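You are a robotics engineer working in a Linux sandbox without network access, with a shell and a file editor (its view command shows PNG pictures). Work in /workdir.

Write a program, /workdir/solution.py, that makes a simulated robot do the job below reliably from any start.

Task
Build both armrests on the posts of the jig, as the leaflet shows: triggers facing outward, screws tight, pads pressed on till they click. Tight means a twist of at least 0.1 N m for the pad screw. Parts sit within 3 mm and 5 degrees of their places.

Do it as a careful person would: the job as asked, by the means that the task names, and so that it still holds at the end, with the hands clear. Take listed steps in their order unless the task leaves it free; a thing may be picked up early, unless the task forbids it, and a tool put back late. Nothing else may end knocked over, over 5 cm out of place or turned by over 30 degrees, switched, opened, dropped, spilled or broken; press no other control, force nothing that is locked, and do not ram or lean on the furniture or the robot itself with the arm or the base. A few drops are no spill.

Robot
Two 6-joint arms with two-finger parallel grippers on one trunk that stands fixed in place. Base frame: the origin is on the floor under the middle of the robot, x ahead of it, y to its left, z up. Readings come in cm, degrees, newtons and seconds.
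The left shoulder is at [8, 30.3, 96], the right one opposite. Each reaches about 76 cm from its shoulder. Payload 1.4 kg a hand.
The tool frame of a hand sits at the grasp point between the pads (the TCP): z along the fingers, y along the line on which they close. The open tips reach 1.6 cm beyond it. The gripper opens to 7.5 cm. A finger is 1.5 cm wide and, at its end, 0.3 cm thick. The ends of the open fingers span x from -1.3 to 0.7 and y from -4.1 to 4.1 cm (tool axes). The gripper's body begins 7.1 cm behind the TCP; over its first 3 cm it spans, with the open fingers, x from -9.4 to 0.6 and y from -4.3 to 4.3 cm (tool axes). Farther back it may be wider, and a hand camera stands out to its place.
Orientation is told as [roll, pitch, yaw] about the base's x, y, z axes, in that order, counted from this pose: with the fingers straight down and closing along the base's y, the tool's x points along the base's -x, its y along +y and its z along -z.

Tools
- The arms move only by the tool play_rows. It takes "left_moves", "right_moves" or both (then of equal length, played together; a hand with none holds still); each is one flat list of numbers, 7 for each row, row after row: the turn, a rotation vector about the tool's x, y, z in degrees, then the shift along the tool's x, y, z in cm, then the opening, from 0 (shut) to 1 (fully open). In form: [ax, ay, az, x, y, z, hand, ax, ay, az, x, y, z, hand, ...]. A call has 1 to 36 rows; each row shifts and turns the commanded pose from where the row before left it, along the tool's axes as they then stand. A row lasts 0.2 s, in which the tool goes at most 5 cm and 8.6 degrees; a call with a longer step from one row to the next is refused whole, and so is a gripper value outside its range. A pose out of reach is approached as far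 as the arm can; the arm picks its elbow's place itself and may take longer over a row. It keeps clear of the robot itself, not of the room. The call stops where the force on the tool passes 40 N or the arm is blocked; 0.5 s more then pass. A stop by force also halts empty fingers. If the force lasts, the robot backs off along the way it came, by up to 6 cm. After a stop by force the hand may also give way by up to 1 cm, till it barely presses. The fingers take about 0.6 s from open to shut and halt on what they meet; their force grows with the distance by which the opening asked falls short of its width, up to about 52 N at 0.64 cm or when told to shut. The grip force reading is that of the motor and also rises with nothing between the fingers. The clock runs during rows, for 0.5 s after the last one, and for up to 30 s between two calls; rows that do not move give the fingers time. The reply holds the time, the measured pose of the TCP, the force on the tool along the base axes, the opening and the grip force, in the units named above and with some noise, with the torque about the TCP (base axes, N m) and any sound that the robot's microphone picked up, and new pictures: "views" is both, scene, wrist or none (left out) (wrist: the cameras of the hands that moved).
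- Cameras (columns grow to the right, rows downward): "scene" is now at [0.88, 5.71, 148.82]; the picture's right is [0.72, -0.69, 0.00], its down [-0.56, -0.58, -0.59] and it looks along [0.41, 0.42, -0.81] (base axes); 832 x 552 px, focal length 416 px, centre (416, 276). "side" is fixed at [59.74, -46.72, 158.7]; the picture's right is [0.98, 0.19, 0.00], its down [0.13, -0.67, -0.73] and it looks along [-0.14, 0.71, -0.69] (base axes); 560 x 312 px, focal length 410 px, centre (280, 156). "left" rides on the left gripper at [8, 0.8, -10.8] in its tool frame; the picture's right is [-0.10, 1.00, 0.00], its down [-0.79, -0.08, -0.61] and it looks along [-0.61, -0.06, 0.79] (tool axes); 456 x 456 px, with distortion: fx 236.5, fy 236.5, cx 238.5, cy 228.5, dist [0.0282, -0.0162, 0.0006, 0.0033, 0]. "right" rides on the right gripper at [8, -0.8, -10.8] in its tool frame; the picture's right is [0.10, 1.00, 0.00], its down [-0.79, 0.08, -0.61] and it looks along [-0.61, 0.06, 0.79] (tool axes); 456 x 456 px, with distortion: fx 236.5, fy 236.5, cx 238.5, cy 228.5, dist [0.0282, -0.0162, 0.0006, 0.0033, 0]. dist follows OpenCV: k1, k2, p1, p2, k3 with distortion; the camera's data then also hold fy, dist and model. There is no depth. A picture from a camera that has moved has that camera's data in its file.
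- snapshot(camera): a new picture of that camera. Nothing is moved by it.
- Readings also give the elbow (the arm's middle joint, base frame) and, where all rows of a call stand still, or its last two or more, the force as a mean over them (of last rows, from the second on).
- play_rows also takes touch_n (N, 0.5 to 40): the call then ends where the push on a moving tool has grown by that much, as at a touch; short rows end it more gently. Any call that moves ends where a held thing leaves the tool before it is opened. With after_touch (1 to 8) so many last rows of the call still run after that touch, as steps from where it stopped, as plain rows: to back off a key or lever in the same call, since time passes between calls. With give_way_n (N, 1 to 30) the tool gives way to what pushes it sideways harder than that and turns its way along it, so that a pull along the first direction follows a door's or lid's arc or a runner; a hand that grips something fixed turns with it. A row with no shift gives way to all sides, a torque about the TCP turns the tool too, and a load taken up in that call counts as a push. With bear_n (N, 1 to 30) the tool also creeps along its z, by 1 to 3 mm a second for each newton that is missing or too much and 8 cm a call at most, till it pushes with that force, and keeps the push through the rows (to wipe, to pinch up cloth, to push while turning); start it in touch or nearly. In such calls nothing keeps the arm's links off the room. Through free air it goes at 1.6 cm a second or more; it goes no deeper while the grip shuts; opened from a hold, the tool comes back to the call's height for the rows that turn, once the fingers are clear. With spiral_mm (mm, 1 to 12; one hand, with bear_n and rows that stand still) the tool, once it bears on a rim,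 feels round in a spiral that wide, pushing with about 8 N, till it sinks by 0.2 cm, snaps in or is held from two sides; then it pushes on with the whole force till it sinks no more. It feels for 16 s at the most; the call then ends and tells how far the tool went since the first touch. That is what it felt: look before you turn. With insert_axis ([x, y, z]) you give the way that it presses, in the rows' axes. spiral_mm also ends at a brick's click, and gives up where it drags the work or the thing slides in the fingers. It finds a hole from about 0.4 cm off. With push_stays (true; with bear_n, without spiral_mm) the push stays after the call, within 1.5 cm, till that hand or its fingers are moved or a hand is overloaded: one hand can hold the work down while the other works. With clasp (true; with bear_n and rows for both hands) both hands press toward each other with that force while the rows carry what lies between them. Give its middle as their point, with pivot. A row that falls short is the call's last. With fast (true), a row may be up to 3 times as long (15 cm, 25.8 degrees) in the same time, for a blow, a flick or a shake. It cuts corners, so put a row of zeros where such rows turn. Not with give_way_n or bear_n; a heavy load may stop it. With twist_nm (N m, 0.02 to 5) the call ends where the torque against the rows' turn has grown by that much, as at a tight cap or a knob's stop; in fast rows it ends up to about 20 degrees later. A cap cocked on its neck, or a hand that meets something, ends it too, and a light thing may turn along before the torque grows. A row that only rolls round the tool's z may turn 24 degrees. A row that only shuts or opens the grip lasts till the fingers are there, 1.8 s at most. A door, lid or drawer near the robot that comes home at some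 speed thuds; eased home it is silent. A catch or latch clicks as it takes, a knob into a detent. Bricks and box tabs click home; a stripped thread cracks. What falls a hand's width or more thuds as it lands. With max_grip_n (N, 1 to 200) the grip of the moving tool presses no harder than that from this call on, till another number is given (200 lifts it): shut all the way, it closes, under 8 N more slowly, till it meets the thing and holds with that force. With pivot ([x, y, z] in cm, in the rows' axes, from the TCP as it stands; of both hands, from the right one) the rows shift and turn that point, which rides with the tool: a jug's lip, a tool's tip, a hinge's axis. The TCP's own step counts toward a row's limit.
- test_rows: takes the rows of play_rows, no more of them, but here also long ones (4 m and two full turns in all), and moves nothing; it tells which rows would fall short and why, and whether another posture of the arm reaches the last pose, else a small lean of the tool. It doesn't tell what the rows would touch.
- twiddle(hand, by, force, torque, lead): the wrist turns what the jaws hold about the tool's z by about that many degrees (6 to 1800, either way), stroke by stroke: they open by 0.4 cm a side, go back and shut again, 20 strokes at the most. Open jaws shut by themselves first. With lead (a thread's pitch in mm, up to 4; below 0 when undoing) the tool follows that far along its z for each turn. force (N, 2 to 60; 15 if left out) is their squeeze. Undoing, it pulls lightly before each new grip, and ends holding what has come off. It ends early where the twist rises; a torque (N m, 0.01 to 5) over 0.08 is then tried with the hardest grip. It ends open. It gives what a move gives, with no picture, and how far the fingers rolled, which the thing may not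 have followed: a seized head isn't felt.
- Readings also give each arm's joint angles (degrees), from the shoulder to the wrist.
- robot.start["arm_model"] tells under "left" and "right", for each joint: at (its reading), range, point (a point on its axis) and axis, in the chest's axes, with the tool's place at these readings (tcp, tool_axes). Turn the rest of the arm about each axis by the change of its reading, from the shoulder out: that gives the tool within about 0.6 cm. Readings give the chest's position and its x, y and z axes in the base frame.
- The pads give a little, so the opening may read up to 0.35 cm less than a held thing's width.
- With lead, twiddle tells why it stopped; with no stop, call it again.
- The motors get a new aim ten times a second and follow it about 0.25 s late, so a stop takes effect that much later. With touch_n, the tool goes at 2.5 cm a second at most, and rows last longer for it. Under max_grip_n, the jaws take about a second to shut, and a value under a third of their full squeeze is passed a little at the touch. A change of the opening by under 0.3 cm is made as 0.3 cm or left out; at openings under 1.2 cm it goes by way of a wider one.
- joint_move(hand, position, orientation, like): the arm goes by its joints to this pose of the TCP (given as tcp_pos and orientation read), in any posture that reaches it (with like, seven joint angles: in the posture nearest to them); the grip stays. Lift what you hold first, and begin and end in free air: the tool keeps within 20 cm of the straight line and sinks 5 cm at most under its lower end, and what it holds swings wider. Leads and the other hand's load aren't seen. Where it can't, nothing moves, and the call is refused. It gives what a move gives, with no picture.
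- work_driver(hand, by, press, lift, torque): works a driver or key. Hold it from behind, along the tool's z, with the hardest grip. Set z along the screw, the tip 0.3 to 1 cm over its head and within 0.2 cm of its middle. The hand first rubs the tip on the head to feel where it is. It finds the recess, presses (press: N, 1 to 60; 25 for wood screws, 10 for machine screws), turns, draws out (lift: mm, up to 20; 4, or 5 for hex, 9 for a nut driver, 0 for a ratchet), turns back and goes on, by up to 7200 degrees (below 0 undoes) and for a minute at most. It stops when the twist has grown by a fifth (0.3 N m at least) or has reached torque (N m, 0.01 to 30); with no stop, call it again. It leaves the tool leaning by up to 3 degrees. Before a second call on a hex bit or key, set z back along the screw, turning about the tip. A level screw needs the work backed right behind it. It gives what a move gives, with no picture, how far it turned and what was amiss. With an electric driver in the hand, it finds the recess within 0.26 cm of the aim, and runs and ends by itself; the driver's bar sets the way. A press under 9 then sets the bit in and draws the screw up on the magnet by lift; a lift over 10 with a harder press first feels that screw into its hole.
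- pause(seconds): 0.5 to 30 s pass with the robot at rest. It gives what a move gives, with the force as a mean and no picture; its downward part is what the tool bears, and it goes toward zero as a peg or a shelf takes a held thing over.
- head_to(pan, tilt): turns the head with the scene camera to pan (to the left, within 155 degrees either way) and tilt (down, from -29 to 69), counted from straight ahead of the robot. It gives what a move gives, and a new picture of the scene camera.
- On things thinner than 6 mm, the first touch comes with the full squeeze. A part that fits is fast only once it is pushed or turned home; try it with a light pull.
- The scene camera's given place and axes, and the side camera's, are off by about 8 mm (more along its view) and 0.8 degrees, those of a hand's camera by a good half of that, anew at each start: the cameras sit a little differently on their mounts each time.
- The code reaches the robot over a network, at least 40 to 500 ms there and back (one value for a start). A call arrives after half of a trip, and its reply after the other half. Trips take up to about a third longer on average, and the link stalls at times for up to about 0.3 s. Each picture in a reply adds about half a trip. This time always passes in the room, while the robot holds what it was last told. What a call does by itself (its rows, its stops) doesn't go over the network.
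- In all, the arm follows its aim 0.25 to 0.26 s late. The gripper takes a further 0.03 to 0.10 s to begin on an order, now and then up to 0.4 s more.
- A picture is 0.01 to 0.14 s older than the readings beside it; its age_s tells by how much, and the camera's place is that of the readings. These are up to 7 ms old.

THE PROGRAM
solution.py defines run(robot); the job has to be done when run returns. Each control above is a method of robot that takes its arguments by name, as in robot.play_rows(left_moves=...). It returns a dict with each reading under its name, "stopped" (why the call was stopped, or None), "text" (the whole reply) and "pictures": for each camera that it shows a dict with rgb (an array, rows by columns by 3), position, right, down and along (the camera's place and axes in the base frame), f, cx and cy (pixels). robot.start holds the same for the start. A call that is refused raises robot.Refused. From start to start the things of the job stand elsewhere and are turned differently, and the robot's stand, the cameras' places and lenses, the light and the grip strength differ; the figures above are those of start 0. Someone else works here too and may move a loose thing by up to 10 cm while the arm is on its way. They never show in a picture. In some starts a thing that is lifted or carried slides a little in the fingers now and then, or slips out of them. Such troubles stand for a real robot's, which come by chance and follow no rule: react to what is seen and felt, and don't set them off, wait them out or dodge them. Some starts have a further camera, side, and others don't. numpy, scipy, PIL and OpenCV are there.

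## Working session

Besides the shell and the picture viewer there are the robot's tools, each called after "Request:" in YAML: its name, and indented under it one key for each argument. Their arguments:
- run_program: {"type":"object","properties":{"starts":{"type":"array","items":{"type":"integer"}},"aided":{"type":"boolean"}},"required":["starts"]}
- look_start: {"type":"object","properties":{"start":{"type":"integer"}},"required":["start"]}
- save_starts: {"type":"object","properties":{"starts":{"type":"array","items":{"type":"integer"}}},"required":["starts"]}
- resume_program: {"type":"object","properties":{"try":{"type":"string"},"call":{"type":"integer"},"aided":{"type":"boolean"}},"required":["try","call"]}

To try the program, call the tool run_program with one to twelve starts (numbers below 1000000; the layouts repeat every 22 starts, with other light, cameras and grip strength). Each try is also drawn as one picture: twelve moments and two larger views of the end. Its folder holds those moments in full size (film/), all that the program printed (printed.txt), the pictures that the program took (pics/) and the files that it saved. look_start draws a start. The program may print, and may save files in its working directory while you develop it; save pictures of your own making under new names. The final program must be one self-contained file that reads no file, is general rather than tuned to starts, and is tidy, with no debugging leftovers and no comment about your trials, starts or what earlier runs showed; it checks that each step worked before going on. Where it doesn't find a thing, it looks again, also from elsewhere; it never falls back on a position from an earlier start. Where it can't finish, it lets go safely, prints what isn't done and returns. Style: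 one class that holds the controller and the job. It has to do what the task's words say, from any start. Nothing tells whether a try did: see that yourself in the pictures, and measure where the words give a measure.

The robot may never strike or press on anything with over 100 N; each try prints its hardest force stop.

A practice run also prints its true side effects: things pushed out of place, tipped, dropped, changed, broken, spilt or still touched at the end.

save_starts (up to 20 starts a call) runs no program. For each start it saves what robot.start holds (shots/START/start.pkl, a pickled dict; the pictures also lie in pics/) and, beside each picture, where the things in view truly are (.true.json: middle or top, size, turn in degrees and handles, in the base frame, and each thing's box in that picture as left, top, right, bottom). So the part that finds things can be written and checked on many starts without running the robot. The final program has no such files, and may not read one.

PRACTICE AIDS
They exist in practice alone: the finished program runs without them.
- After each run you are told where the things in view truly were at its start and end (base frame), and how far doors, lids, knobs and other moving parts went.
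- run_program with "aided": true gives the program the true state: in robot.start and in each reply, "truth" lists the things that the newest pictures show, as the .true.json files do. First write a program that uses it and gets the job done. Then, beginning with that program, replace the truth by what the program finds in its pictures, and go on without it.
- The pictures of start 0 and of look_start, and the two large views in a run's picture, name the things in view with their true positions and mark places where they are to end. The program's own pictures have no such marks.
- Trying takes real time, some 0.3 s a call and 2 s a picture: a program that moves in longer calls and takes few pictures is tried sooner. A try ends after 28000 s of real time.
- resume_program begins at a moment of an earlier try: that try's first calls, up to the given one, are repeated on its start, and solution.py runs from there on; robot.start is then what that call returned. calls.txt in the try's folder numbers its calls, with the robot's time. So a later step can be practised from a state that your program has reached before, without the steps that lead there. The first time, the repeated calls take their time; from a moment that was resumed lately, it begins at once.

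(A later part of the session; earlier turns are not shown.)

```bash
cd /workdir; cat src/a_geo.py src/b1_shapes.py
```

```text
import itertools
from functools import partial

import cv2
import numpy as np
from scipy.ndimage import median_filter
from scipy.optimize import least_squares
from scipy.spatial import ConvexHull
from scipy.spatial.transform import Rotation


class Record:
    """Named values; two records are equal only if they are the same one."""

    def __init__(self, **values):
        vars(self).update(values)


# ---------------------------------------------------------------- poses (cm, degrees, 4 x 4 matrices)

X, Y, Z = range(3)
TABLE = 74.0


def rot(axis, degrees):
    a = np.radians(np.asarray(degrees, float))
    pose = np.zeros(a.shape + (4, 4)) + np.eye(4)
    i, j = (axis + 1) % 3, (axis + 2) % 3
    pose[..., i, i] = pose[..., j, j] = np.cos(a)
    pose[..., j, i], pose[..., i, j] = np.sin(a), -np.sin(a)
    return pose


def shift(x=0.0, y=0.0, z=0.0):
    p = np.stack(np.broadcast_arrays(x, y, z), -1)
    pose = np.zeros(p.shape[:-1] + (4, 4)) + np.eye(4)
    pose[..., :3, 3] = p
    return pose


def flat(x, y, yaw, z=TABLE):
    return shift(x, y, z) @ rot(Z, yaw)


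def inv(pose):
    return np.linalg.inv(pose)


def apply(pose, points):
    points = np.asarray(points, float)
    if points.ndim == 1:
        return pose[..., :3, :3] @ points + pose[..., :3, 3]
    return points @ np.swapaxes(pose[..., :3, :3], -1, -2) + pose[..., None, :3, 3]


def from_step(step):
    """The pose of six numbers: a shift and a rotation vector."""
    pose = shift(*step[:3])
    pose[:3, :3] = cv2.Rodrigues(np.radians(step[3:]))[0]
    return pose


def to_step(pose):
    return np.concatenate([pose[..., :3, 3], Rotation.from_matrix(pose[..., :3, :3]).as_rotvec(degrees=True)], -1)


def yaw_of(pose):
    return np.degrees(np.arctan2(pose[..., 1, 0], pose[..., 0, 0]))


def norm(v):
    return np.linalg.norm(v, axis=-1)


def first(entry):
    return entry[0]


def unit(v):
    return v / (norm(v)[..., None] + 1e-12)


# ---------------------------------------------------------------- the arms

SIDES = {'left': 1, 'right': -1}
LIMITS = np.array([[-140, 165], [-85, 115], [16, 172], [-85, 85], [5, 175], [-115, 115]], float)
FINGERS_DOWN = np.diag([-1.0, 1.0, -1.0, 1.0])
FULL_OPENING = 7.5
STIFFNESS = np.radians([80, 80, 80, 10, 10, 10])
PARKED = np.array([-115, 12, 72, 62, 90, 0.0])
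BACKLASH = np.array([0.14, 0.02, 0, 0, 0.01, 0.05])
SHOULDER_SAG = np.array([0, 0, -0.15, 0, -0.55, 0])
VIEW_NOISE = [0.06, 0.06, 0.06, 0.14, 0.14, 0.14]
# Place of the jig, then for each arm: joint offsets, shoulder pose, camera mount, backlash of the first joint.
CALIBRATION_DOUBT = np.r_[2, 2, 1, np.tile([1.5, 0.5, 0.7, 2.7, 1.7, 2, 0.2, 0.2, 0.3, 0.4, 0.4, 0.05,
                                            0.06, 0.04, 0.04, 0.1, 0.18, 0.1, 0.07], 2)]
HAND_DOUBT = [0.12, 0.12, 0.12, 0.25, 0.25, 0.25]
GRIP_DOUBT = [0.15, 0.06, 0.15, 2.5, 3, 2.5]
AXIAL_GRIP_DOUBT = [0.12, 0.06, 0.07, 2, 2.5, 2]
SEAT_DOUBT = [0.05, 0.05, 0.05, 0.4, 0.4, 0.4]
NUDGES = np.vstack([np.zeros(6), 0.01 * np.eye(6)])
FRICTION_PLAY = np.array([0.22, 0.1, 0.28, 0.35, 0.3, 0.3])
FRICTION_BY_REACH = np.array([0, 0.016, 0, 0, 0, 0])
WRIST = np.arange(6) > 2
TREMOR = [1.0, 0.9, 0.8, 0.65, 0.5, 0.4, 0, 0]


def link_poses(arm, q):
    """Poses of upper arm, forearm, wrist and tool for joint angles q (..., 6)."""
    side, q = arm.side, np.moveaxis(np.asarray(q, float), -1, 0)
    upper = arm.base @ rot(Z, -side * q[0]) @ shift(x=2) @ rot(Y, q[1])
    fore = upper @ shift(z=26.4) @ rot(Y, q[2])
    wrist = fore @ shift(-6, 0, 24.5) @ rot(Y, q[3])
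    tool = wrist @ shift(z=7.4) @ rot(X, side * (90 - q[4])) @ rot(Z, -side * q[5]) @ shift(4.4, 0, 16.63)
    return upper, fore, wrist, tool


def forward(arm, q):
    return link_poses(arm, q)[3]


def inverse(arm, tool):
    """Joint angles for tool poses (..., 4, 4); nan where the arm is too short."""
    side, tool = arm.side, inv(arm.base) @ tool
    wrist = apply(tool, [-4.4, 0, -16.63])
    heading = np.degrees(np.arctan2(wrist[..., 1], wrist[..., 0]))
    local = rot(Z, -heading) @ tool
    pitch = np.degrees(np.arctan2(local[..., 0, 2], local[..., 2, 2])) % 360
    lean = -np.degrees(np.arcsin(np.clip(local[..., 1, 2], -1, 1)))
    roll = yaw_of(rot(X, -lean) @ rot(Y, -pitch) @ local)
    out = np.hypot(wrist[..., 0], wrist[..., 1]) - 2 - 7.4 * np.sin(np.radians(pitch))
    up = wrist[..., 2] - 7.4 * np.cos(np.radians(pitch))
    upper, fore = 26.4, np.hypot(6, 24.5)
    cosine = (out ** 2 + up ** 2 - upper ** 2 - fore ** 2) / (2 * upper * fore)
    bend = np.arccos(np.where(abs(cosine) <= 1, cosine, np.nan))
    shoulder = np.degrees(np.arctan2(out, up) - np.arctan2(fore * np.sin(bend), upper + fore * np.cos(bend)))
    elbow = np.degrees(bend + np.arctan2(6, 24.5))
    return np.stack([-side * heading, shoulder, elbow, pitch - shoulder - elbow, 90 - side * lean, -side * roll], -1)


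def joint_torques(arm, q, point, force):
    """Torques (N m) at the joints from a force at a point of the tool."""
    spots = apply(forward(arm, q + NUDGES), point)
    return (spots[1:] - spots[0]) @ force / np.radians(1)


def joint_room(q):
    """Degrees left to the nearest joint limit or to the straight elbow; negative if out of reach."""
    room = np.minimum(q - LIMITS[:, 0], LIMITS[:, 1] - q) - [0, 0, 8, 0, 0, 0]
    return np.nan_to_num(room.min(-1), nan=-99)


def beads(a, b, count, radius):
    return np.c_[np.linspace(a, b, count), np.full(count, radius)]


def finger_beads():
    """Points on one shut finger; its thickness grows along y."""
    levels = np.r_[1.55, 1.1, np.arange(0.8, -1.4, -0.3), -1.8, -3.3, -4.5, -5.1, -6.6]
    known = [-5.1, -4.5, -3.3, -1.8, -0.9, 0, 1.55]
    backs = np.interp(levels, known, [-9.4, -7, -5, -3.3, -2.5, -1.75, -0.45])
    thick = np.interp(levels, known, [2.2, 2.0, 1.55, 1.1, 0.8, 0.55, 0.3])
    return np.vstack([beads([0.65, y, z], [back, y, z], int(2 + (0.65 - back) / 2.2), np.clip(-0.15 * (z + 1.5), 0, 0.7))
                      for z, back, t in zip(levels, backs, thick) for y in (0, t)])


FINGER = finger_beads()
GRIPPER = np.vstack([beads([x, -3.4, -7.9], [x, 3.4, -7.9], 4, 1.1) for x in (-0.3, -3, -5.8, -8.6)] + [
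    beads([-4.4, 0, -11], [-4.4, 0, -17.5], 3, 3.4), beads([-8.4, -1, -10], [-8.4, 1, -10], 2, 1.5),
    beads([0, 0, -12.1], [6, 0, -12.1], 4, 1.0), beads([8.7, -0.6, -12], [8.7, 0.6, -12], 2, 1.9)])
PALM = GRIPPER + [0, 0, 0, 0.8]
BULK = np.vstack([GRIPPER] + [beads([x, -y, z], [x, y, z], 2, 0) for x, y, z in ((0.7, 4.1, 1.6), (0.7, 6, -5.1), (-9.4, 6, -5.1))])
ARM = [beads([0, 0, 8], [0, 0, 26.4], 4, 4.8), beads([-5, 0, 4], [-6, 0, 24.5], 5, 4.6),
       np.vstack([beads([0, 0, 4], [0, 0, 7.4], 2, 4.5), beads([-4.5, 0, 7.4], [-7.4, 0, 7.4], 2, 4.2), [-3, 0, 3, 4]])]
TRUNK = [shift(4, 0, -60)] * 2, np.array([[20.7, 38, 41], [20.7, 45, 28.5]])


def hand_beads(opening):
    finger = FINGER + [0, opening / 2, 0, 0]
    return np.vstack([finger, finger * [1, -1, 1, 1], PALM])


def place_beads(pose, spheres):
    centres = apply(pose, spheres[:, :3])
    return np.concatenate([centres, np.broadcast_to(spheres[:, 3:], centres.shape[:-1] + (1,))], -1)


def altitude(tool):
    """How high the lowest part of a hand is over the table."""
    return (apply(tool, BULK[:, :3])[..., 2] - BULK[:, 3]).min(-1) - TABLE


def box_gap(spheres, frames, halves):
    """Least gap between spheres (..., n, 4) and boxes, given by inverse poses and half sizes."""
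    gap = np.full(spheres.shape[:-2], 99.0)
    low, high = spheres.reshape(-1, 4).min(0), spheres.reshape(-1, 4).max(0)
    for frame, half in zip(frames, halves):
        centre = -frame[:3, 3] @ frame[:3, :3]
        reach = half @ abs(frame[:3, :3]) + high[3] + 4
        if (centre + reach > low[:3]).all() and (centre - reach < high[:3]).all():
            d = abs(spheres[..., :3] @ frame[:3, :3].T + frame[:3, 3]) - half
            gap = np.minimum(gap, (norm(np.maximum(d, 0)) + np.minimum(d.max(-1), 0) - spheres[..., 3]).min(-1))
    return gap


def pinch(x, y, low, heading, tilt):
    """A tool pose with a level closing line, the fingertips over (x, y) and their lowest corner at low."""
    pose = rot(Z, heading) @ rot(Y, -tilt) @ FINGERS_DOWN
    middle = apply(pose, [0.1, 0, 1.1])
    lowest = apply(pose, [[0.65, 0, 1.55], [-0.45, 0, 1.55]])[:, 2].min()
    return shift(x - middle[0], y - middle[1], low - lowest) @ pose


# ---------------------------------------------------------------- what the arms must keep clear of

# Boxes (x0, x1, y0, y1, z0, z1) in the frame of each kind of thing.
BOXES = {
    'jig': [(-6, 6, -12.5, 12.5, 0, 1.5), (-4, 4, -1.2, 1.2, 0, 2.7), (-2.2, 2.2, -7.9, 7.9, 0, 2),
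            (-1.8, 1.8, 6.1, 7.9, 0, 9.5), (-1.8, 1.8, -7.9, -6.1, 0, 9.5), (-14, -11, -8, 8, 0, 1.55)],
    'column': [(-1.6, 1.6, -2.5, 2.5, 0, 6), (-1.9, 1.9, -4.8, 4.8, 6, 8.4)],
    'trigger': [(-2.45, 2.45, -1.2, 1.2, 0, 1.55)],
    'spring': [(-0.55, 0.55, -0.55, 0.55, 0, 1.9)],
    'plate': [(-2, 2, -7, 7, 0, 0.2), (-2, -1.75, -7, 7, 0, 1.1), (1.75, 2, -7, 7, 0, 1.1)],
    'screw': [(-0.5, 0.5, -0.5, 0.5, 0, 0.4), (-0.27, 0.27, -0.27, 0.27, -1.4, 0)],
    'pad': [(-2.8, 2.8, -10, 10, 0, 2.8)],
    'driver': [(-2.1, 2.1, -2.1, 2.1, 11.4, 22), (-3, 1.4, -1.4, 1.4, 8.6, 11.4), (-0.3, 0.3, -0.3, 0.3, 0, 8.6)],
    'holder': [(-3.3, 3.7, -13.7, 5.2, 0, 7.1), (-1.7, 1.7, -10.2, -6.8, 7.1, 19.8)],
    'block': [(-1, 1, -1, 1, -1, 1)],
}


# In the frame of the jig: where parts may lie, and the leaflet, the wall and the next bench.
WORKING_AREA = np.array([[-48, -52], [22, 56]])
SURROUNDINGS = [(16, 40, -8, 45, 0, 28), (25, 40, -100, 100, 0, 60), (-60, 40, 58, 100, 0, 24)]
STEPS = ['column', 'trigger', 'spring', 'plate', 'screw', 'pad']
FINGERTIPS, FINGER_ENDS = [0.1, 0, 1.1], [0.1, 0, 1.5]
PAD_HEIGHT = 2.72
SEARCH = [(0, 0)] * 4 + [(r * np.cos(a), r * np.sin(a)) for r, a in zip(0.04 * np.sqrt(np.arange(3, 13)), 2.4 * np.arange(10))]
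DRIVER_STOWED = shift(z=0.6)


def box_beads(boxes, spacing=1.2):
    points = []
    for box in np.reshape(boxes, (-1, 3, 2)):
        axes = [np.linspace(a, b, int(2 + (b - a) / spacing)) for a, b in box]
        grid = np.array(list(itertools.product(*axes)))
        points.append(grid[((grid == box[:, 0]) | (grid == box[:, 1])).sum(1) >= 2])
    points = np.vstack(points)
    return np.c_[points, np.zeros(len(points))]


def top_of(thing):
    """A point just over the middle of a part."""
    return np.r_[apply(thing.pose, PARTS[thing.kind].middle)[:2], place_beads(thing.pose, box_beads(BOXES[thing.kind]))[:, 2].max() + 0.1]


class Trouble(Exception):
    """A step did not work."""


SCREW_LYING = shift(z=0.48) @ rot(Y, 78)

# The ways in which a part can lie on the table, the usual one first, and the turn after which it looks the same.
RESTS = {
    'column': [(np.eye(4), 180)],
    'trigger': [(np.eye(4), 180)],
    'spring': [(np.eye(4), 1)],
    'plate': [(np.eye(4), 180)],
    'screw': [(shift(x=0.4) @ SCREW_LYING, 360), (shift(z=0.44) @ rot(Y, 180), 1)],
    'pad': [(np.eye(4), 180)],
}


def facts(count, middle, marks, entry, mouth=None, stand=0, aim=0.05, turn=1.2, rubs=(), play=0.3,
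          weight=0, squeeze=30, distance=19, steep=0.3):
    """What is known of a kind of part.

    marks: the points that must come to their places, the leading one first
    entry, mouth, stand: heights over its seat at which it can first touch, meets its hole, and comes to rest
    aim, turn: how truly it has to be held there (cm, degrees)
    rubs: the radii within which it is rubbed about if it misses its hole
    play: how far beside its place it may be seen once it is let go
    weight, squeeze: in newtons
    distance: from how far a hand's camera sees it best
    steep: the sine of the angle from above at which its seat should be watched"""
    mouth = mouth or entry
    return Record(**locals())


PARTS = {
    'column': facts(2, [0, 0, 5], [[0, 0, 0], [0, 0, 3]], 6.0, aim=0.07, weight=0.8, squeeze=200, distance=25),
    'trigger': facts(2, [0, 0, 0.7], [[-1.35, 0, 0], [-2.4, 0, 0], [0.5, 0, 0]], 1.62, aim=0.045, turn=0.8),
    'spring': facts(2, [0, 0, 0.9], [[0, 0, 0], [0, 0, 0.5]], 1.03, turn=5, rubs=(0.25, 0.35), squeeze=20),
    'plate': facts(2, [0, 0, 0.3], [[0, 0, 0.2], [0, 3.6, 0.2], [0, -3.6, 0.2]], 0.77, turn=0.5, weight=0.6, squeeze=40, distance=22),
    'screw': facts(4, [0, 0, -0.4], [[0, 0, -1.4], [0, 0, -0.8]], 1.4, 1.17, 0.68, turn=5, rubs=(0.33, 0.4, 0.5), play=0.5, distance=18, steep=0.65),
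    'pad': facts(2, [0, 0, 1.3], [[0, 0, 0], [0, 7, 0], [0, -7, 0]], 1.1, aim=0.04, turn=0.3, play=0.55, weight=1.0, squeeze=40, distance=28),
    'driver': facts(1, [0, 0, 15], [[0, 0, 0], [0, 0, 4]], 6.5, 6.1, aim=0.1, turn=3, weight=4.0, squeeze=200, distance=26),
    'bit': facts(0, [0, 0, 15], [[0, 0, 0], [0, 0, 4]], 0.93, stand=0.62, aim=0.06, turn=5, steep=0.5),
    'holder': facts(0, [0, 0, 7], [[0, 0, 7]], 0),
}

# Height of each part's seat over the foot of the column (of a column: over the table), and the turns in which it fits there.
SEATS = {'column': (3.5, [0]), 'trigger': (6.85, [0]), 'spring': (7.35, range(0, 360, 30)), 'plate': (8.4, [0, 180]),
         'screw': (8.6, range(0, 360, 10)), 'bit': (8.79, range(0, 360, 10)), 'pad': (0, [0, 180])}


def holes(post):
    """The places of the far and the near screw along the top of a post's column."""
    return -3.6 * post.side, 3.6 * post.side


def grasp(pose, width, cost=0.0, release=0.0, twists=(), approach=None):
    """A tool pose in the frame of a part.

    width: what the fingers meet
    release: how far over its seat they let go of the part
    twists: turns about the upright, in degrees, with which the fingers may also close; the part then turns into line
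    approach: the tool's pose at the pick, if the part is to be let go in another"""
    return Record(pose=pose, approach=pose if approach is None else approach, width=width, opening=width + 0.9, cost=cost, release=release, twists=twists)


def screw_grasp(heading, tilt):
    head = apply(SCREW_LYING, [0, 0, 0.16])[0]
    return inv(SCREW_LYING) @ pinch(head + 0.1 * np.cos(np.radians(heading)) * np.sin(np.radians(tilt)), 0, 0.06, heading, tilt)


TILTS, STEEP_TILTS, ACROSS, ALL_ROUND = np.arange(-32, 51, 4.0), np.arange(-30, 66, 5.0), (90, -90), range(-180, 180, 15)

# Grasps with which a part can be put into its seat.
GRASPS = {
    'column': [grasp(pinch(0, y, 6.3, h, t), 3.8, 0.2 * (y * h > 0)) for y in (-2, 2) for h in ACROSS for t in TILTS],
    'trigger': [grasp(pinch(0, 0, 0.6, h, t), 4.9, release=1.15) for h in ACROSS for t in TILTS],
    'spring': [grasp(pinch(0, 0, 1.1, h, t), 1.2, release=0.4) for h in ALL_ROUND[::2] for t in TILTS[::2]],
    'plate': [grasp(pinch(0, y, 0.2, h, t), 4.0, 0.3 * abs(y)) for y in (-2, 0, 2) for h in ACROSS for t in TILTS],
    'screw': [grasp(screw_grasp(h, t), 0.95, release=0.78) for h in (0, 180) for t in np.arange(-48, 43, 3.0)],
    'pad': [grasp(pinch(0, y, 0.8, h, t), 5.4, 0.3 * abs(y)) for y in (-3, 0, 3) for h in ACROSS for t in TILTS],
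    'driver': [grasp(pinch(0, 0, 11.7, 0, t), 4.2) for t in np.arange(56, 89, 2.0)],
}

# Grasps that only bring a part from an awkward place or pose to a better one on the table.
ROUGH_GRASPS = {
    'column': [grasp(pinch(0, y, 6.3, h, t), 3.8, 0.1 * abs(y), twists=(0, -15, 15, -30, 30, -40, 40))
               for y in (-3.3, -2, 2, 3.3) for h in ACROSS for t in STEEP_TILTS],
    'trigger': [grasp(pinch(x, 0, 0.3, h, t), width, twists=(0, -15, 15, -30, 30))
                for x, h, width in ((-1.35, 0, 2.4), (-1.35, 180, 2.4), (0, 90, 4.9), (0, -90, 4.9)) for t in STEEP_TILTS],
    'spring': [grasp(pinch(0, 0, 0.7, 0, t), 1.2, twists=ALL_ROUND) for t in STEEP_TILTS],
    'plate': [grasp(pinch(0, y, 0.15, h, t), 4.0, 0.08 * abs(y), twists=(0, -15, 15, -25, 25, -35, 35))
              for y in (-6, -3, 0, 3, 6) for h in ACROSS for t in STEEP_TILTS],
    'screw': [grasp(inv(RESTS['screw'][0][0]) @ pinch(0.25, 0, 0.06, 0, t), 0.95, twists=ALL_ROUND) for t in STEEP_TILTS]
             + [grasp(inv(RESTS['screw'][0][0]) @ pinch(0, 0, 0.6, 0, t - 62), 0.5, twists=ALL_ROUND,
                      approach=inv(RESTS['screw'][1][0]) @ pinch(0, 0, 0.95, 0, t)) for t in (38, 46, 54)],
    'pad': [grasp(pinch(0, y, 0.5, h, t), 5.4, 0.08 * abs(y), twists=(0, -12, 12, -22, 22))
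            for y in (-7, -5, -2.5, 0, 2.5, 5, 7) for h in ACROSS for t in STEEP_TILTS],
}


def twisted_grasps(thing):
    """The rough grasps of a thing as it lies, each with all its twists."""
    for rough in ROUGH_GRASPS[thing.kind]:
        tool = thing.pose @ rough.approach
        tips = apply(tool, FINGERTIPS)
        if abs(tool[2, 1]) < 0.1 and tool[2, 2] < -0.3:
            for twist in rough.twists:
                angle = np.radians(abs(twist))
                if thing.kind in SHINY:
                    span, cost = rough.width + 0.9 * (thing.kind == 'screw') * np.sin(angle), 0.3 * np.sin(angle) + 1.5 * (thing.kind == 'screw' and np.sin(angle) > 0.75)
                else:
                    span, cost = min(rough.width / np.cos(angle) + 1.6 * np.tan(angle), FULL_OPENING - 0.9), 1.4 * angle
                yield Record(**{**vars(rough), 'opening': round(span + 0.9, 1), 'cost': rough.cost + cost,
                                'approach': inv(thing.pose) @ shift(*tips) @ rot(Z, twist) @ shift(*-tips) @ tool})
```

```bash
cd /workdir; cat src/c_motion.py src/e_plan.py
```

```text
class ArmrestBuilder:
    def __init__(self, robot):
        self.robot = robot
        self.random = np.random.default_rng(0)
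        self.reply = robot.start
        self.things, self.sounds, self.posts, self.doubtful = [], [], [], []
        self.driver, self.counted, self.setbacks, self.last_seen = None, False, 0, np.zeros(3)
        self.arms = {name: Record(name=name, side=side, nominal=Record(side=side, base=shift(6, 30 * side, 96)),
                                  base=shift(6, 30 * side, 96), offset=np.zeros(6), backlash=BACKLASH,
                                  slack=np.zeros(6), load=np.zeros(6), friction=np.ones(6), read=None, held=None, grip=None,
                                  opening=min(robot.start[name + '_opening'], FULL_OPENING))
                     for name, side in SIDES.items()}
        self.take_readings(robot.start)
        for arm in self.arms.values():
            arm.aim, arm.usual_base = arm.read.copy(), arm.base
            arm.lens = make_view(robot.start['pictures'][arm.name], None, [])
            arm.mount = arm.given_mount = inv(arm.read_pose) @ picture_pose(robot.start['pictures'][arm.name])

    # ------------------------------------------------------------ readings

    def call(self, control, **arguments):
        reply = getattr(self.robot, control)(**arguments)
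        if 'left_tcp_pos' in reply:
            self.take_readings(reply)
        self.sounds += [line for line in reply['text'].split('\n') if line.startswith('heard')]
        return reply

    def take_readings(self, reply):
        self.reply = reply
        for arm in self.arms.values():
            roll, pitch, yaw = reply[arm.name + '_orientation']
            arm.read_pose = shift(*reply[arm.name + '_tcp_pos']) @ rot(Z, yaw) @ rot(Y, pitch) @ rot(X, roll) @ FINGERS_DOWN
            coarse = np.delete(reply[arm.name + '_joint angles'], 2)
            weights = np.array([6, 6, 6, 1, 1, 1])
            misses = to_step(inv(forward(arm.nominal, coarse + NUDGES)) @ arm.read_pose) * weights
            slope = (misses[0] - misses[1:]).T / NUDGES.max()
            read = coarse + np.linalg.solve(slope.T @ slope + np.eye(6), slope.T @ misses[0])
            if arm.read is not None:
                arm.slack = np.clip(arm.slack - (read - arm.read), -arm.backlash, arm.backlash)
            arm.read = read
            arm.width = reply[arm.name + '_opening']
            if arm.held:
                arm.held.pose = self.tool(arm) @ arm.grip

    def joints(self, arm):
        return arm.read + arm.offset + arm.slack

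    def tool(self, arm):
        return forward(arm, self.joints(arm))

    def other(self, arm):
        return self.arms['right' if arm.name == 'left' else 'left']

    # ------------------------------------------------------------ collisions

    def obstacles(self, ignore=(), sweep=0):
        """The boxes round all things. Drawn out downward by sweep, they also bar a way from so far above."""
        frames, halves = [], []
        for thing in self.things:
            if not any(thing is t for t in ignore):
                for box in np.reshape(getattr(thing, 'boxes', None) or BOXES[thing.kind], (-1, 3, 2)):
                    frames.append(inv(shift(z=-sweep / 2) @ thing.pose @ shift(*box.mean(1))))
                    halves.append((box[:, 1] - box[:, 0] + sweep * abs(thing.pose[2, :3])) / 2)
        return frames, halves

    def body(self, arm, q, opening):
        """Spheres on the hand, and spheres on the links of the arm."""
        poses = link_poses(arm, q)
        links = np.concatenate([place_beads(pose, spheres) for pose, spheres in zip(poses, ARM)], -2)
        return place_beads(poses[3], hand_beads(opening)), links

    def clearance(self, arm, q, opening=None, ignore=(), table=True, load=True, partner=True, spare=0, sweep=0):
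        """Gap between the arm at joint angles q (..., 6) and everything else; spare is given up of the allowance round its bulky parts."""
        hand, links = self.body(arm, q, arm.width if opening is None else opening)
        if arm.held and load:
            hand = np.concatenate([hand, place_beads(forward(arm, q) @ arm.grip, box_beads(BOXES[arm.held.kind]))], -2)
        spheres = np.concatenate([hand, links], -2)
        spheres[..., 3] = np.maximum(spheres[..., 3] - spare, 0)
        gap = box_gap(spheres, *self.obstacles([arm.held, *ignore], sweep))
        bulky = spheres if table else spheres[..., 2 * len(FINGER):2 * len(FINGER) + len(PALM), :]
        gap = np.minimum(gap, (bulky[..., 2] - bulky[..., 3]).min(-1) - TABLE)
        commanded = place_beads(forward(arm.nominal, q - arm.offset), BULK)
        gap = np.minimum(gap, box_gap(commanded, *TRUNK))
        if partner:
            gap = np.minimum(gap, self.apart(arm, q, self.joints(self.other(arm))))
        return gap

    def apart(self, arm, q, other_q):
        """Gap between the arm at joint angles q (..., 6) and the other arm at other_q."""
        ours, theirs = self.outline(arm, q)[..., None, :], self.outline(self.other(arm), other_q)
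        return (norm(ours[..., :3] - theirs[:, :3]) - ours[..., 3] - theirs[:, 3]).min((-1, -2))

    def outline(self, arm, q):
        """A few large spheres round a whole arm, to keep the two arms apart."""
        poses = link_poses(arm, q)
        hand = np.array([[0, 0, 0, 3], [-1.5, 0, -3.5, 4.5], [-2, 0, -7, 6], [-7, 0, -7, 6], [-4.4, 0, -13, 4.5],
                         [3, 0, -12, 2.5], [8.7, 0, -12, 3]])
        return np.concatenate([place_beads(pose, spheres) for pose, spheres in zip(poses, ARM + [hand])], -2)

    def headroom(self):
        """How high over the table the hands travel: above any loose part, wherever it may have been put."""
        return 4.0 if self.posts and not self.open_seats('column') else 9.7

    # ------------------------------------------------------------ moving

    def play(self, arm, aims, hold=0, **options):
        """Send commanded joint angles to the arm as rows; returns the last reply."""
        rows, last = [], arm.aim
        for aim in np.clip(aims, *(LIMITS + [-2.6, 2.6]).T):
            for count in itertools.count(1):
                poses = forward(arm.nominal, np.linspace(last, aim, count + 1))
                steps = to_step(inv(poses[:-1]) @ poses[1:])
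                if norm(steps[:, :3]).max() < 4.8 and norm(steps[:, 3:]).max() < 8.4:
                    break
            rows += [[*step[3:], *step[:3]] for step in steps]
            last = aim
        rows += [[0] * 6] * hold
        for first in range(0, len(rows), 36):
            moves = [float(v) for row in rows[first:first + 36] for v in (*row, arm.opening / FULL_OPENING)]
            extra = {k: v for k, v in options.items() if k != 'views' or first + 36 >= len(rows)}
            reply = self.call('play_rows', **{arm.name + '_moves': moves}, **extra)
            if reply['stopped'] or 'out of reach' in reply['text']:
                arm.aim, arm.load = arm.read.copy(), np.zeros(6)
                reply['stopped'] = reply['stopped'] or 'out of reach'
                if 'left the tool' in reply['stopped'] and arm.held:
                    self.lose(arm)
                return reply
        arm.aim = np.array(last)
        return reply

    def lose(self, arm):
        thing, arm.held = arm.held, None
        if thing is self.driver:
            thing.pose = self.holder.pose @ DRIVER_STOWED
        else:
            self.forget(thing)
        raise Trouble('the %s is not in the fingers' % thing.kind)

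    def lead(self, arm, q, push=None):
        """How far the command has to lie beyond the joints to bear what is held, and for a push: a point of the tool and its force."""
        torques = joint_torques(arm, q, *push) if push else np.zeros(6)
        if arm.held:
            part = PARTS[arm.held.kind]
            torques += joint_torques(arm, q, apply(arm.grip, part.middle), [0, 0, part.weight])
        return torques / STIFFNESS

    def bear(self, arm, q, point, force):
        """With the joints at q, push down at a point of the tool. The push lasts till the next move."""
        arm.load = self.lead(arm, q, (point, [0, 0, -force]))
        return self.play(arm, [q - arm.offset + arm.load])

    def lean(self, arm, goal, point, force, rows=5, stay=5):
        """Ease toward a tool pose against whatever is touched, with a force at a point of the tool and a slight tremor."""
        q = inverse(arm, goal)
        if joint_room(q) < -3:
            raise Trouble('a pose is out of reach')
        arm.load = self.lead(arm, q, (point, force))
        aims = np.linspace(arm.aim, q - arm.offset + arm.load, rows + 1)
        aims = [*aims[1:], *[aims[-1]] * stay]
        sizes = ([0.75] * len(aims) + TREMOR)[-len(aims):]
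        return self.play(arm, [aim + (-1) ** k * sizes[k] * WRIST for k, aim in enumerate(aims)])

    def drive(self, arm, path, learn=0.8, shake=True, push=None, widen=0.5, **options):
        """Move through true joint angles. The large joints are led by their friction; a slight tremor frees the wrist of its own."""
        aims, last, way, shaken = [], self.joints(arm), np.zeros(6), WRIST & shake
        rest = arm.read + np.clip(arm.aim - arm.load - arm.read, -0.5, 0.5)
        for q in path:
            moving = (abs(q - last) > 0.03) | shaken
            way, last = np.where(moving, np.copysign(1, q - last), way), np.where(moving, q, last)
            arm.load = self.lead(arm, last, push)
            friction = arm.friction * (FRICTION_PLAY + FRICTION_BY_REACH * norm((forward(arm, last) - arm.base)[:2, 3]))
            slack_aim = np.where(way == 0, rest, last - arm.offset + way * arm.backlash) + arm.load
            aims.append(slack_aim + way * friction * ~shaken)
        aims += [aims[-1]] * 2 + [slack_aim] * (len(TREMOR) - 3 if shake else 1)
        sizes = [0.75] * (len(aims) - len(TREMOR)) + TREMOR
        reply = self.play(arm, [aim + (-1) ** k * sizes[k] * shaken for k, aim in enumerate(aims)], **options)
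        if reply['stopped']:
            # The sag under the driver's weight can pass for a blocked arm.
            if not (arm.held is self.driver is not None and 'blocked;' in reply['stopped'] and abs(last - self.joints(arm)).max() < 8):
                raise Trouble('the %s arm was stopped: %s' % (arm.name, reply['stopped']))
            if self.play(arm, [slack_aim])['stopped']:
                learn = 0
        arm.last_move = Record(way=way, goal=last, friction=friction)
        self.learn(arm, learn, widen)

    def learn(self, arm, share=0.8, widen=0.5):
        """Make up for a share of the last move's miss from now on; widen is the part of it that is put down to friction."""
        move = arm.last_move
        short = share * move.way * (move.goal - self.joints(arm))
        wider = np.clip(arm.friction * (1 + widen * ~WRIST * short / move.friction), 0.7, 1.4) / arm.friction
        arm.friction = arm.friction * wider
        arm.aim = arm.aim - move.way * (short - (wider - 1) * move.friction)

    def line_joints(self, arm, goal, start=None, step=1.0):
        start = self.tool(arm) if start is None else start
        turn = to_step(inv(start) @ goal)
        count = int(1 + max(norm(turn[:3]) / step, norm(turn[3:]) / (3 * step)))
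        return inverse(arm, np.array([start @ from_step(turn * k / count) for k in range(1, count + 1)]))

    def line(self, arm, goal, step=1.0, **options):
        path = self.line_joints(arm, goal, step=step)
        if joint_room(path).min() < -3:
            raise Trouble('a straight move is out of reach')
        self.drive(arm, path, **options)

    def route(self, arm, goal, attempts=150, margin=2.5):
        """Joint angles of a free way to goal, if need be from two trees that grow toward each other; None if none is found."""
        start = self.joints(arm)
        opening = max(arm.opening, arm.width)
        ends, headroom = self.clearance(arm, np.array([start, goal]), opening), self.headroom()

        def free(a, b):
            q = np.linspace(a, b, int(2 + abs(b - a) @ [0.8, 0.8, 0.6, 0.3, 0.25, 0.15] / 1.5))
            tools = forward(arm, np.vstack([q, start, goal]))
            heights, ways = altitude(tools), tools[:-2, None, :3, 3] - tools[-2:, :3, 3]
            floor = (heights[-2:] - 2.5 / margin + 0.3 * margin * norm(ways[..., :2])).min(1)
            need = (ends - 0.25 / margin + 0.1 * margin * norm(ways)).min(1)
            return (heights[:-2] >= np.minimum(floor, headroom)).all() and (self.clearance(arm, q, opening) >= np.minimum(need, margin)).all()

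        def ladder(q):
            ways, tool = [[q]], forward(arm, q)
            rungs = [inverse(arm, shift(z=headroom + 1 - altitude(tool)) @ tool)] * int(altitude(tool) < headroom)
            for shoulder, elbow in ((q[1] - 6, q[2] - 2), (q[1] - 12, q[2] + 2), (q[1] - 22, q[2] + 10), PARKED[1:3]):
                rungs.append(np.clip([q[0], shoulder, elbow, q[1:4].sum() - shoulder - elbow - 3, *q[4:]], *LIMITS.T))
            for rung in rungs:
                if joint_room(rung) >= 0 and free(ways[-1][-1], rung):
                    ways.append(ways[-1] + [rung])
            return ways

        def shortened(way):
            k = 0
            while k < len(way) - 2:
                if free(way[k], way[k + 2]):
                    del way[k + 1]
                else:
                    k += 1
            return way[1:]

        if free(start, goal):
            return [goal]
        trees = [ladder(start), ladder(goal)]
        for k in range(max(map(len, trees))):
            near, far = (tree[min(k, len(tree) - 1)] for tree in trees)
            if k and free(near[-1], far[-1]):
                return shortened(near + far[::-1])
        for attempt in range(attempts):
            near, far = trees[attempt % 2], trees[1 - attempt % 2]
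            wish = start + (goal - start) * self.random.random() + self.random.normal([0, -10, 0, 0, 0, 0], [15, 20, 20, 25, 20, 30])
            branch = min(near, key=lambda way: norm(way[-1] - wish))
            node = branch[-1] + (wish - branch[-1]) * min(1, self.random.uniform(8, 45) / norm(wish - branch[-1]))
            if joint_room(node) > 0 and free(branch[-1], node):
                near.append(branch + [node])
                facing = min(far, key=lambda way: norm(way[-1] - node))
                if free(node, facing[-1]):
                    return shortened((near[-1] + facing[::-1])[::-1 if attempt % 2 else 1])
        return None

    def travel(self, arm, goal, **options):
        """Go through free air to joint angles or to a tool pose."""
        arm.base = arm.usual_base
        goal = inverse(arm, goal) if goal.ndim == 2 else goal
        if joint_room(goal) < -3:
            raise Trouble('a pose is out of reach')
        if not self.other(arm).held and self.apart(arm, goal, self.joints(self.other(arm))) < 3.5 - 2 * (not arm.held):
            self.park(self.other(arm))
        way = self.route(arm, goal)
        if way is None:
            way = self.route(arm, goal, 150, 1.5) or self.route(arm, goal, 300, 0.6)
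            if way is None:
                raise Trouble('no free way for the %s arm' % arm.name)
            self.note('NARROW', arm.name, self.joints(arm), goal)
            corners = [self.joints(arm)] + way
            way = [q for a, b in zip(corners, way) for q in np.linspace(a, b, int(2 + norm(b - a) / 3))[1:]]
        before = way[-2] if len(way) > 1 else self.joints(arm)
        ease = goal + (before - goal) * min(1, 2 / (norm(before - goal) + 1e-6))
        self.drive(arm, way[:-1] + [ease, goal], learn=1, shake=False, widen=0, **options)

    def shoulder_arc(self, arm, point):
        """The way that a point of the tool goes for each degree of the shoulder joint."""
        spots = apply(forward(arm, self.joints(arm) + NUDGES[[0, 2]]), point)
        return (spots[1] - spots[0]) / NUDGES.max()

    def settle(self, arm, goal, point, low, high, tolerance=0.05, tries=10, turn=1.2):
        """Hold a point of the tool between two heights over its place at the goal pose, so that the shoulder joint alone lowers it there."""
        arc = self.shoulder_arc(arm, point)
        wanted = apply(goal, point) + (low + high) / 2 * arc / arc[2]
        tolerances = np.array([tolerance, tolerance, (high - low) / 2, 1.2, 1.2, turn])

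        def error(q):
            pose = forward(arm, q)
            miss = wanted - apply(pose, point)
            lean = Rotation.from_matrix(goal[:3, :3] @ pose[:3, :3].T).as_rotvec(degrees=True)
            return np.r_[miss[:2] - miss[2] * arc[:2] / arc[2], miss[2], lean] / tolerances

        distances = [np.inf, np.inf]
        for _ in range(tries):
            q = self.joints(arm)
            miss = error(q)
            self.note('  settle', miss * tolerances, q)
            if abs(miss).max() < 1:
                return True
            distances.append(norm((miss * tolerances)[:3]))
            if distances[-1] > max(1.1, 0.75 * distances[-3]):
                raise Trouble('the %s hand is held up' % arm.name)
            slope = np.array([miss - error(q + nudge) for nudge in NUDGES[1:]]).T / NUDGES.max()
            for large in ([], [0], [2], [0, 2], [1], [0, 1], [1, 2], [0, 1, 2]):
                used, change = large + [3, 4, 5], np.zeros(6)
                change[used] = np.linalg.solve(slope[:, used].T @ slope[:, used] + 0.05 * np.eye(len(used)), slope[:, used].T @ miss)
                if abs(miss - slope @ change).max() < (0.5 if large else 0.9):
                    break
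            self.drive(arm, [q + change])
        return abs(error(self.joints(arm))).max() < 1

    def dip(self, arm, point, depth):
        """Lower a point of the tool with the shoulder joint alone; returns how far it went."""
        before, turn = apply(self.tool(arm), point)[2], -depth / self.shoulder_arc(arm, point)[2]
        self.drive(arm, self.joints(arm) + np.outer([0.33, 0.67, 1], [0, turn, 0, 0, 0, 0]), learn=0, shake=False)
        return before - apply(self.tool(arm), point)[2]

    def probe(self, arm, point, depth, clear):
        """Lower a point of the tool by depth, or till it rests on something and the wrist yields. The first part of the way is clear."""
        sunk, extra, wrist = 0, 0, arm.read[3:5]
        for _ in range(7):
            sunk += self.dip(arm, point, depth - sunk + extra)
            yielded = abs(arm.read[3:5] - wrist).max()
            self.note('  probe', depth, sunk, extra, arm.read[3:5] - wrist, arm.friction[1])
            if yielded > (0.22 if sunk > clear else 0.5):
                return
            if extra == 0 and not clear < sunk < depth:
                self.learn(arm)
            else:
                extra += 0.2
            if sunk > depth - 0.1 or extra > 0.9:
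                return

    def scrub(self, arm, point, centre, radius):
        """Rub a point of the tool lightly round a place, with the shoulder and the wrist alone, so that it drops into any hole there."""
        q, used, count = self.joints(arm), [1, 3, 4], np.arange(25)
        places = apply(forward(arm, q + NUDGES), point)
        spiral = radius * np.minimum(count / 16, 6 - count / 4) * np.exp(0.25j * np.pi * count)
        spots = np.c_[centre[0] + spiral.real, centre[1] + spiral.imag, np.full(len(count), places[0, 2] - 0.1)]
        path = np.tile(q, (len(count), 1))
        path[:, used] += np.linalg.solve((places[1:] - places[0])[used].T / NUDGES.max(), (spots - places[0]).T).T
        self.drive(arm, path, learn=0, shake=False, push=(point, [0, 0, -1.2]))

    def hoist(self, arm, point, height):
        for _ in range(5):
            if height > 0.12:
                height += self.dip(arm, point, -height)
                self.learn(arm)

    def jaws(self, arm, opening, force=200, **options):
        """Open or shut the fingers with the joints at rest."""
        arm.opening = float(np.clip(opening, 0, FULL_OPENING))
        return self.play(arm, [arm.aim], hold=2, max_grip_n=force, **options)


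    # ------------------------------------------------------------ choosing grasps

    def grasp_costs(self, arm, thing, tools, openings, rise):
        """The cost of each tool pose at a thing, to be reached from rise above; infinite where it is impossible."""
        low, high = inverse(arm, tools), inverse(arm, shift(z=rise) @ tools)
        room = np.minimum(joint_room(low), joint_room(high))
        costs = np.full(room.shape, np.inf)
        gaps = partial(self.clearance, arm, ignore=[thing], table=False, load=False, partner=False, sweep=rise)
        for opening in np.unique(openings):
            chosen = np.argwhere((room > 0) & (np.asarray(openings) == opening))
            for k in range(0, len(chosen), 150):
                at = tuple(chosen[k:k + 150].T)
                gap = gaps(low[at], opening)
                bare, tight = gap.copy(), abs(gap + 0.18) <= 0.3
                if tight.any():
                    bare[tight] = gaps(low[at][tight], opening, spare=0.6)
                tips = apply(tools[at], FINGER[:, :3])[..., 2].min(-1) - TABLE
                tilt = np.degrees(np.arccos(-tools[at][:, 2, 2]))
                cost = (0.08 * np.maximum(12 - room[at], 0) + 1.5 * np.maximum(0.9 - gap, 0) + 8 * np.maximum(0.12 - gap, 0)
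                        + 0.04 * np.maximum(62 - high[at][:, 2], 0) + 0.02 * np.maximum(tilt - 25, 0) + 0.003 * abs(low[at][:, 5]))
                costs[at] = np.where((bare > 0.12) & (tips > 0.03), cost, np.inf)
        return costs

    def pick_costs(self, thing, grasps):
        """The cost of taking a thing from where it lies, for each arm (rows) and grasp (columns)."""
        tools = thing.pose @ np.array([grasp.approach for grasp in grasps])
        level = np.where(abs(tools[:, 2, 1]) < 0.1, [grasp.cost for grasp in grasps], np.inf)
        return np.array([level + self.grasp_costs(arm, thing, tools, [grasp.opening for grasp in grasps], 3.5) for arm in self.arms.values()])

    def put_costs(self, arm, thing, poses, grasps, rise, release=False):
        """The cost of holding a thing at each pose (rows) with each grasp (columns)."""
        tools = shift(z=[release * grasp.release for grasp in grasps]) @ (np.array(poses)[:, None] @ [grasp.pose for grasp in grasps])
        return self.grasp_costs(arm, thing, tools, [grasp.width + 0.9 for grasp in grasps], rise)

    def best_pose(self, arm, poses, rise):
        """The index of the pose to which the arm best brings what it holds."""
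        costs = self.put_costs(arm, arm.held, poses, [grasp(inv(arm.grip), arm.width)], rise)[:, 0]
        if not np.isfinite(costs.min()):
            raise Trouble('the %s cannot be brought to a place' % arm.held.kind)
        return costs.argmin()

    def staging_poses(self, thing):
        """Poses on free parts of the table where a thing can be put down to be gripped anew."""
        rest = RESTS[thing.kind][0][0]
        yaws = np.arange(0, 360, 15 if thing.kind == 'screw' else 30)
        spheres, boxes = box_beads(BOXES[thing.kind]), self.obstacles([thing])
        spots = []
        for x, y in itertools.product(np.arange(-32, -4, 4), np.arange(-28, 29, 4)):
            spot = apply(self.jig.pose, [x, y, 0])
            poses = flat(spot[0], spot[1], yaws) @ rest
            gaps = box_gap(place_beads(poses, spheres), *boxes)
            if spot[0] > 26 and (x < -16 or abs(y) > 20) and gaps.max() > 2.5:
                spots.append((min(gaps.mean(), 6), spot, poses[gaps > 2.5]))
        chosen = []
        for _, spot, poses in sorted(spots, key=first, reverse=True):
            if all(norm(spot - taken) > 7 for taken, _ in chosen):
                chosen.append((spot, poses))
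        if not chosen:
            raise Trouble('there is no room to put a %s down' % thing.kind)
        return np.concatenate([poses for _, poses in chosen])

    def choose_move(self, thing, seats, direct=True):
        """The first carry of the cheapest way to one of the seats: arm, grasp, and the seat or a pose on the table."""
        grasps, arms = GRASPS[thing.kind], list(self.arms.values())
        pairs = list(itertools.product(arms, grasps))

        def table(poses, *rise):
            return np.hstack([self.put_costs(arm, thing, poses, grasps, *rise) for arm in arms])

        targets = [seat.host.pose @ seat.offset for seat in seats]
        picks, puts = self.pick_costs(thing, grasps).ravel(), 2 * table(targets, PARTS[thing.kind].entry + 1.5, True)
        picks += self.random.uniform(0, min(0.6 * self.setbacks, 2), len(picks))
        options = picks + puts + (0 if direct else np.inf)
        if not options.min() < puts.min() + 3:
            stages = self.staging_poses(thing)
            staged = table(stages, 3.5)
            again = staged + [grasp.cost for _, grasp in pairs]
            onward = (again + puts.min(0)).min(1)
            onward = np.minimum(onward, 3 + (again + (staged + onward[:, None]).min(0)).min(1))
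            if picks.min() > 1.2:
                rough = list(twisted_grasps(thing))
                costs = self.pick_costs(thing, rough)
                best = [np.unravel_index(k, costs.shape) for k in np.argsort(costs.ravel())[:12]]
                pairs += [(arms[a], rough[g]) for a, g in best]
                picks = np.r_[picks, [costs[at] + 0.5 for at in best]]
                staged = np.hstack([staged] + [self.put_costs(arms[a], thing, stages, [rough[g]], 3.5) for a, g in best])
                options = np.pad(options, ((0, 0), (0, len(best))), constant_values=np.inf)
            options = np.vstack([options, picks + staged + onward[:, None] + 3])
            targets += list(stages)
        if not np.isfinite(options.min()):
            raise Trouble('no grasp brings the %s to its place' % thing.kind)
        row, column = np.unravel_index(options.argmin(), options.shape)
        return Record(arm=pairs[column][0], grasp=pairs[column][1], target=targets[row],
                      seat=seats[row] if row < len(seats) else None, cost=options.min())
```

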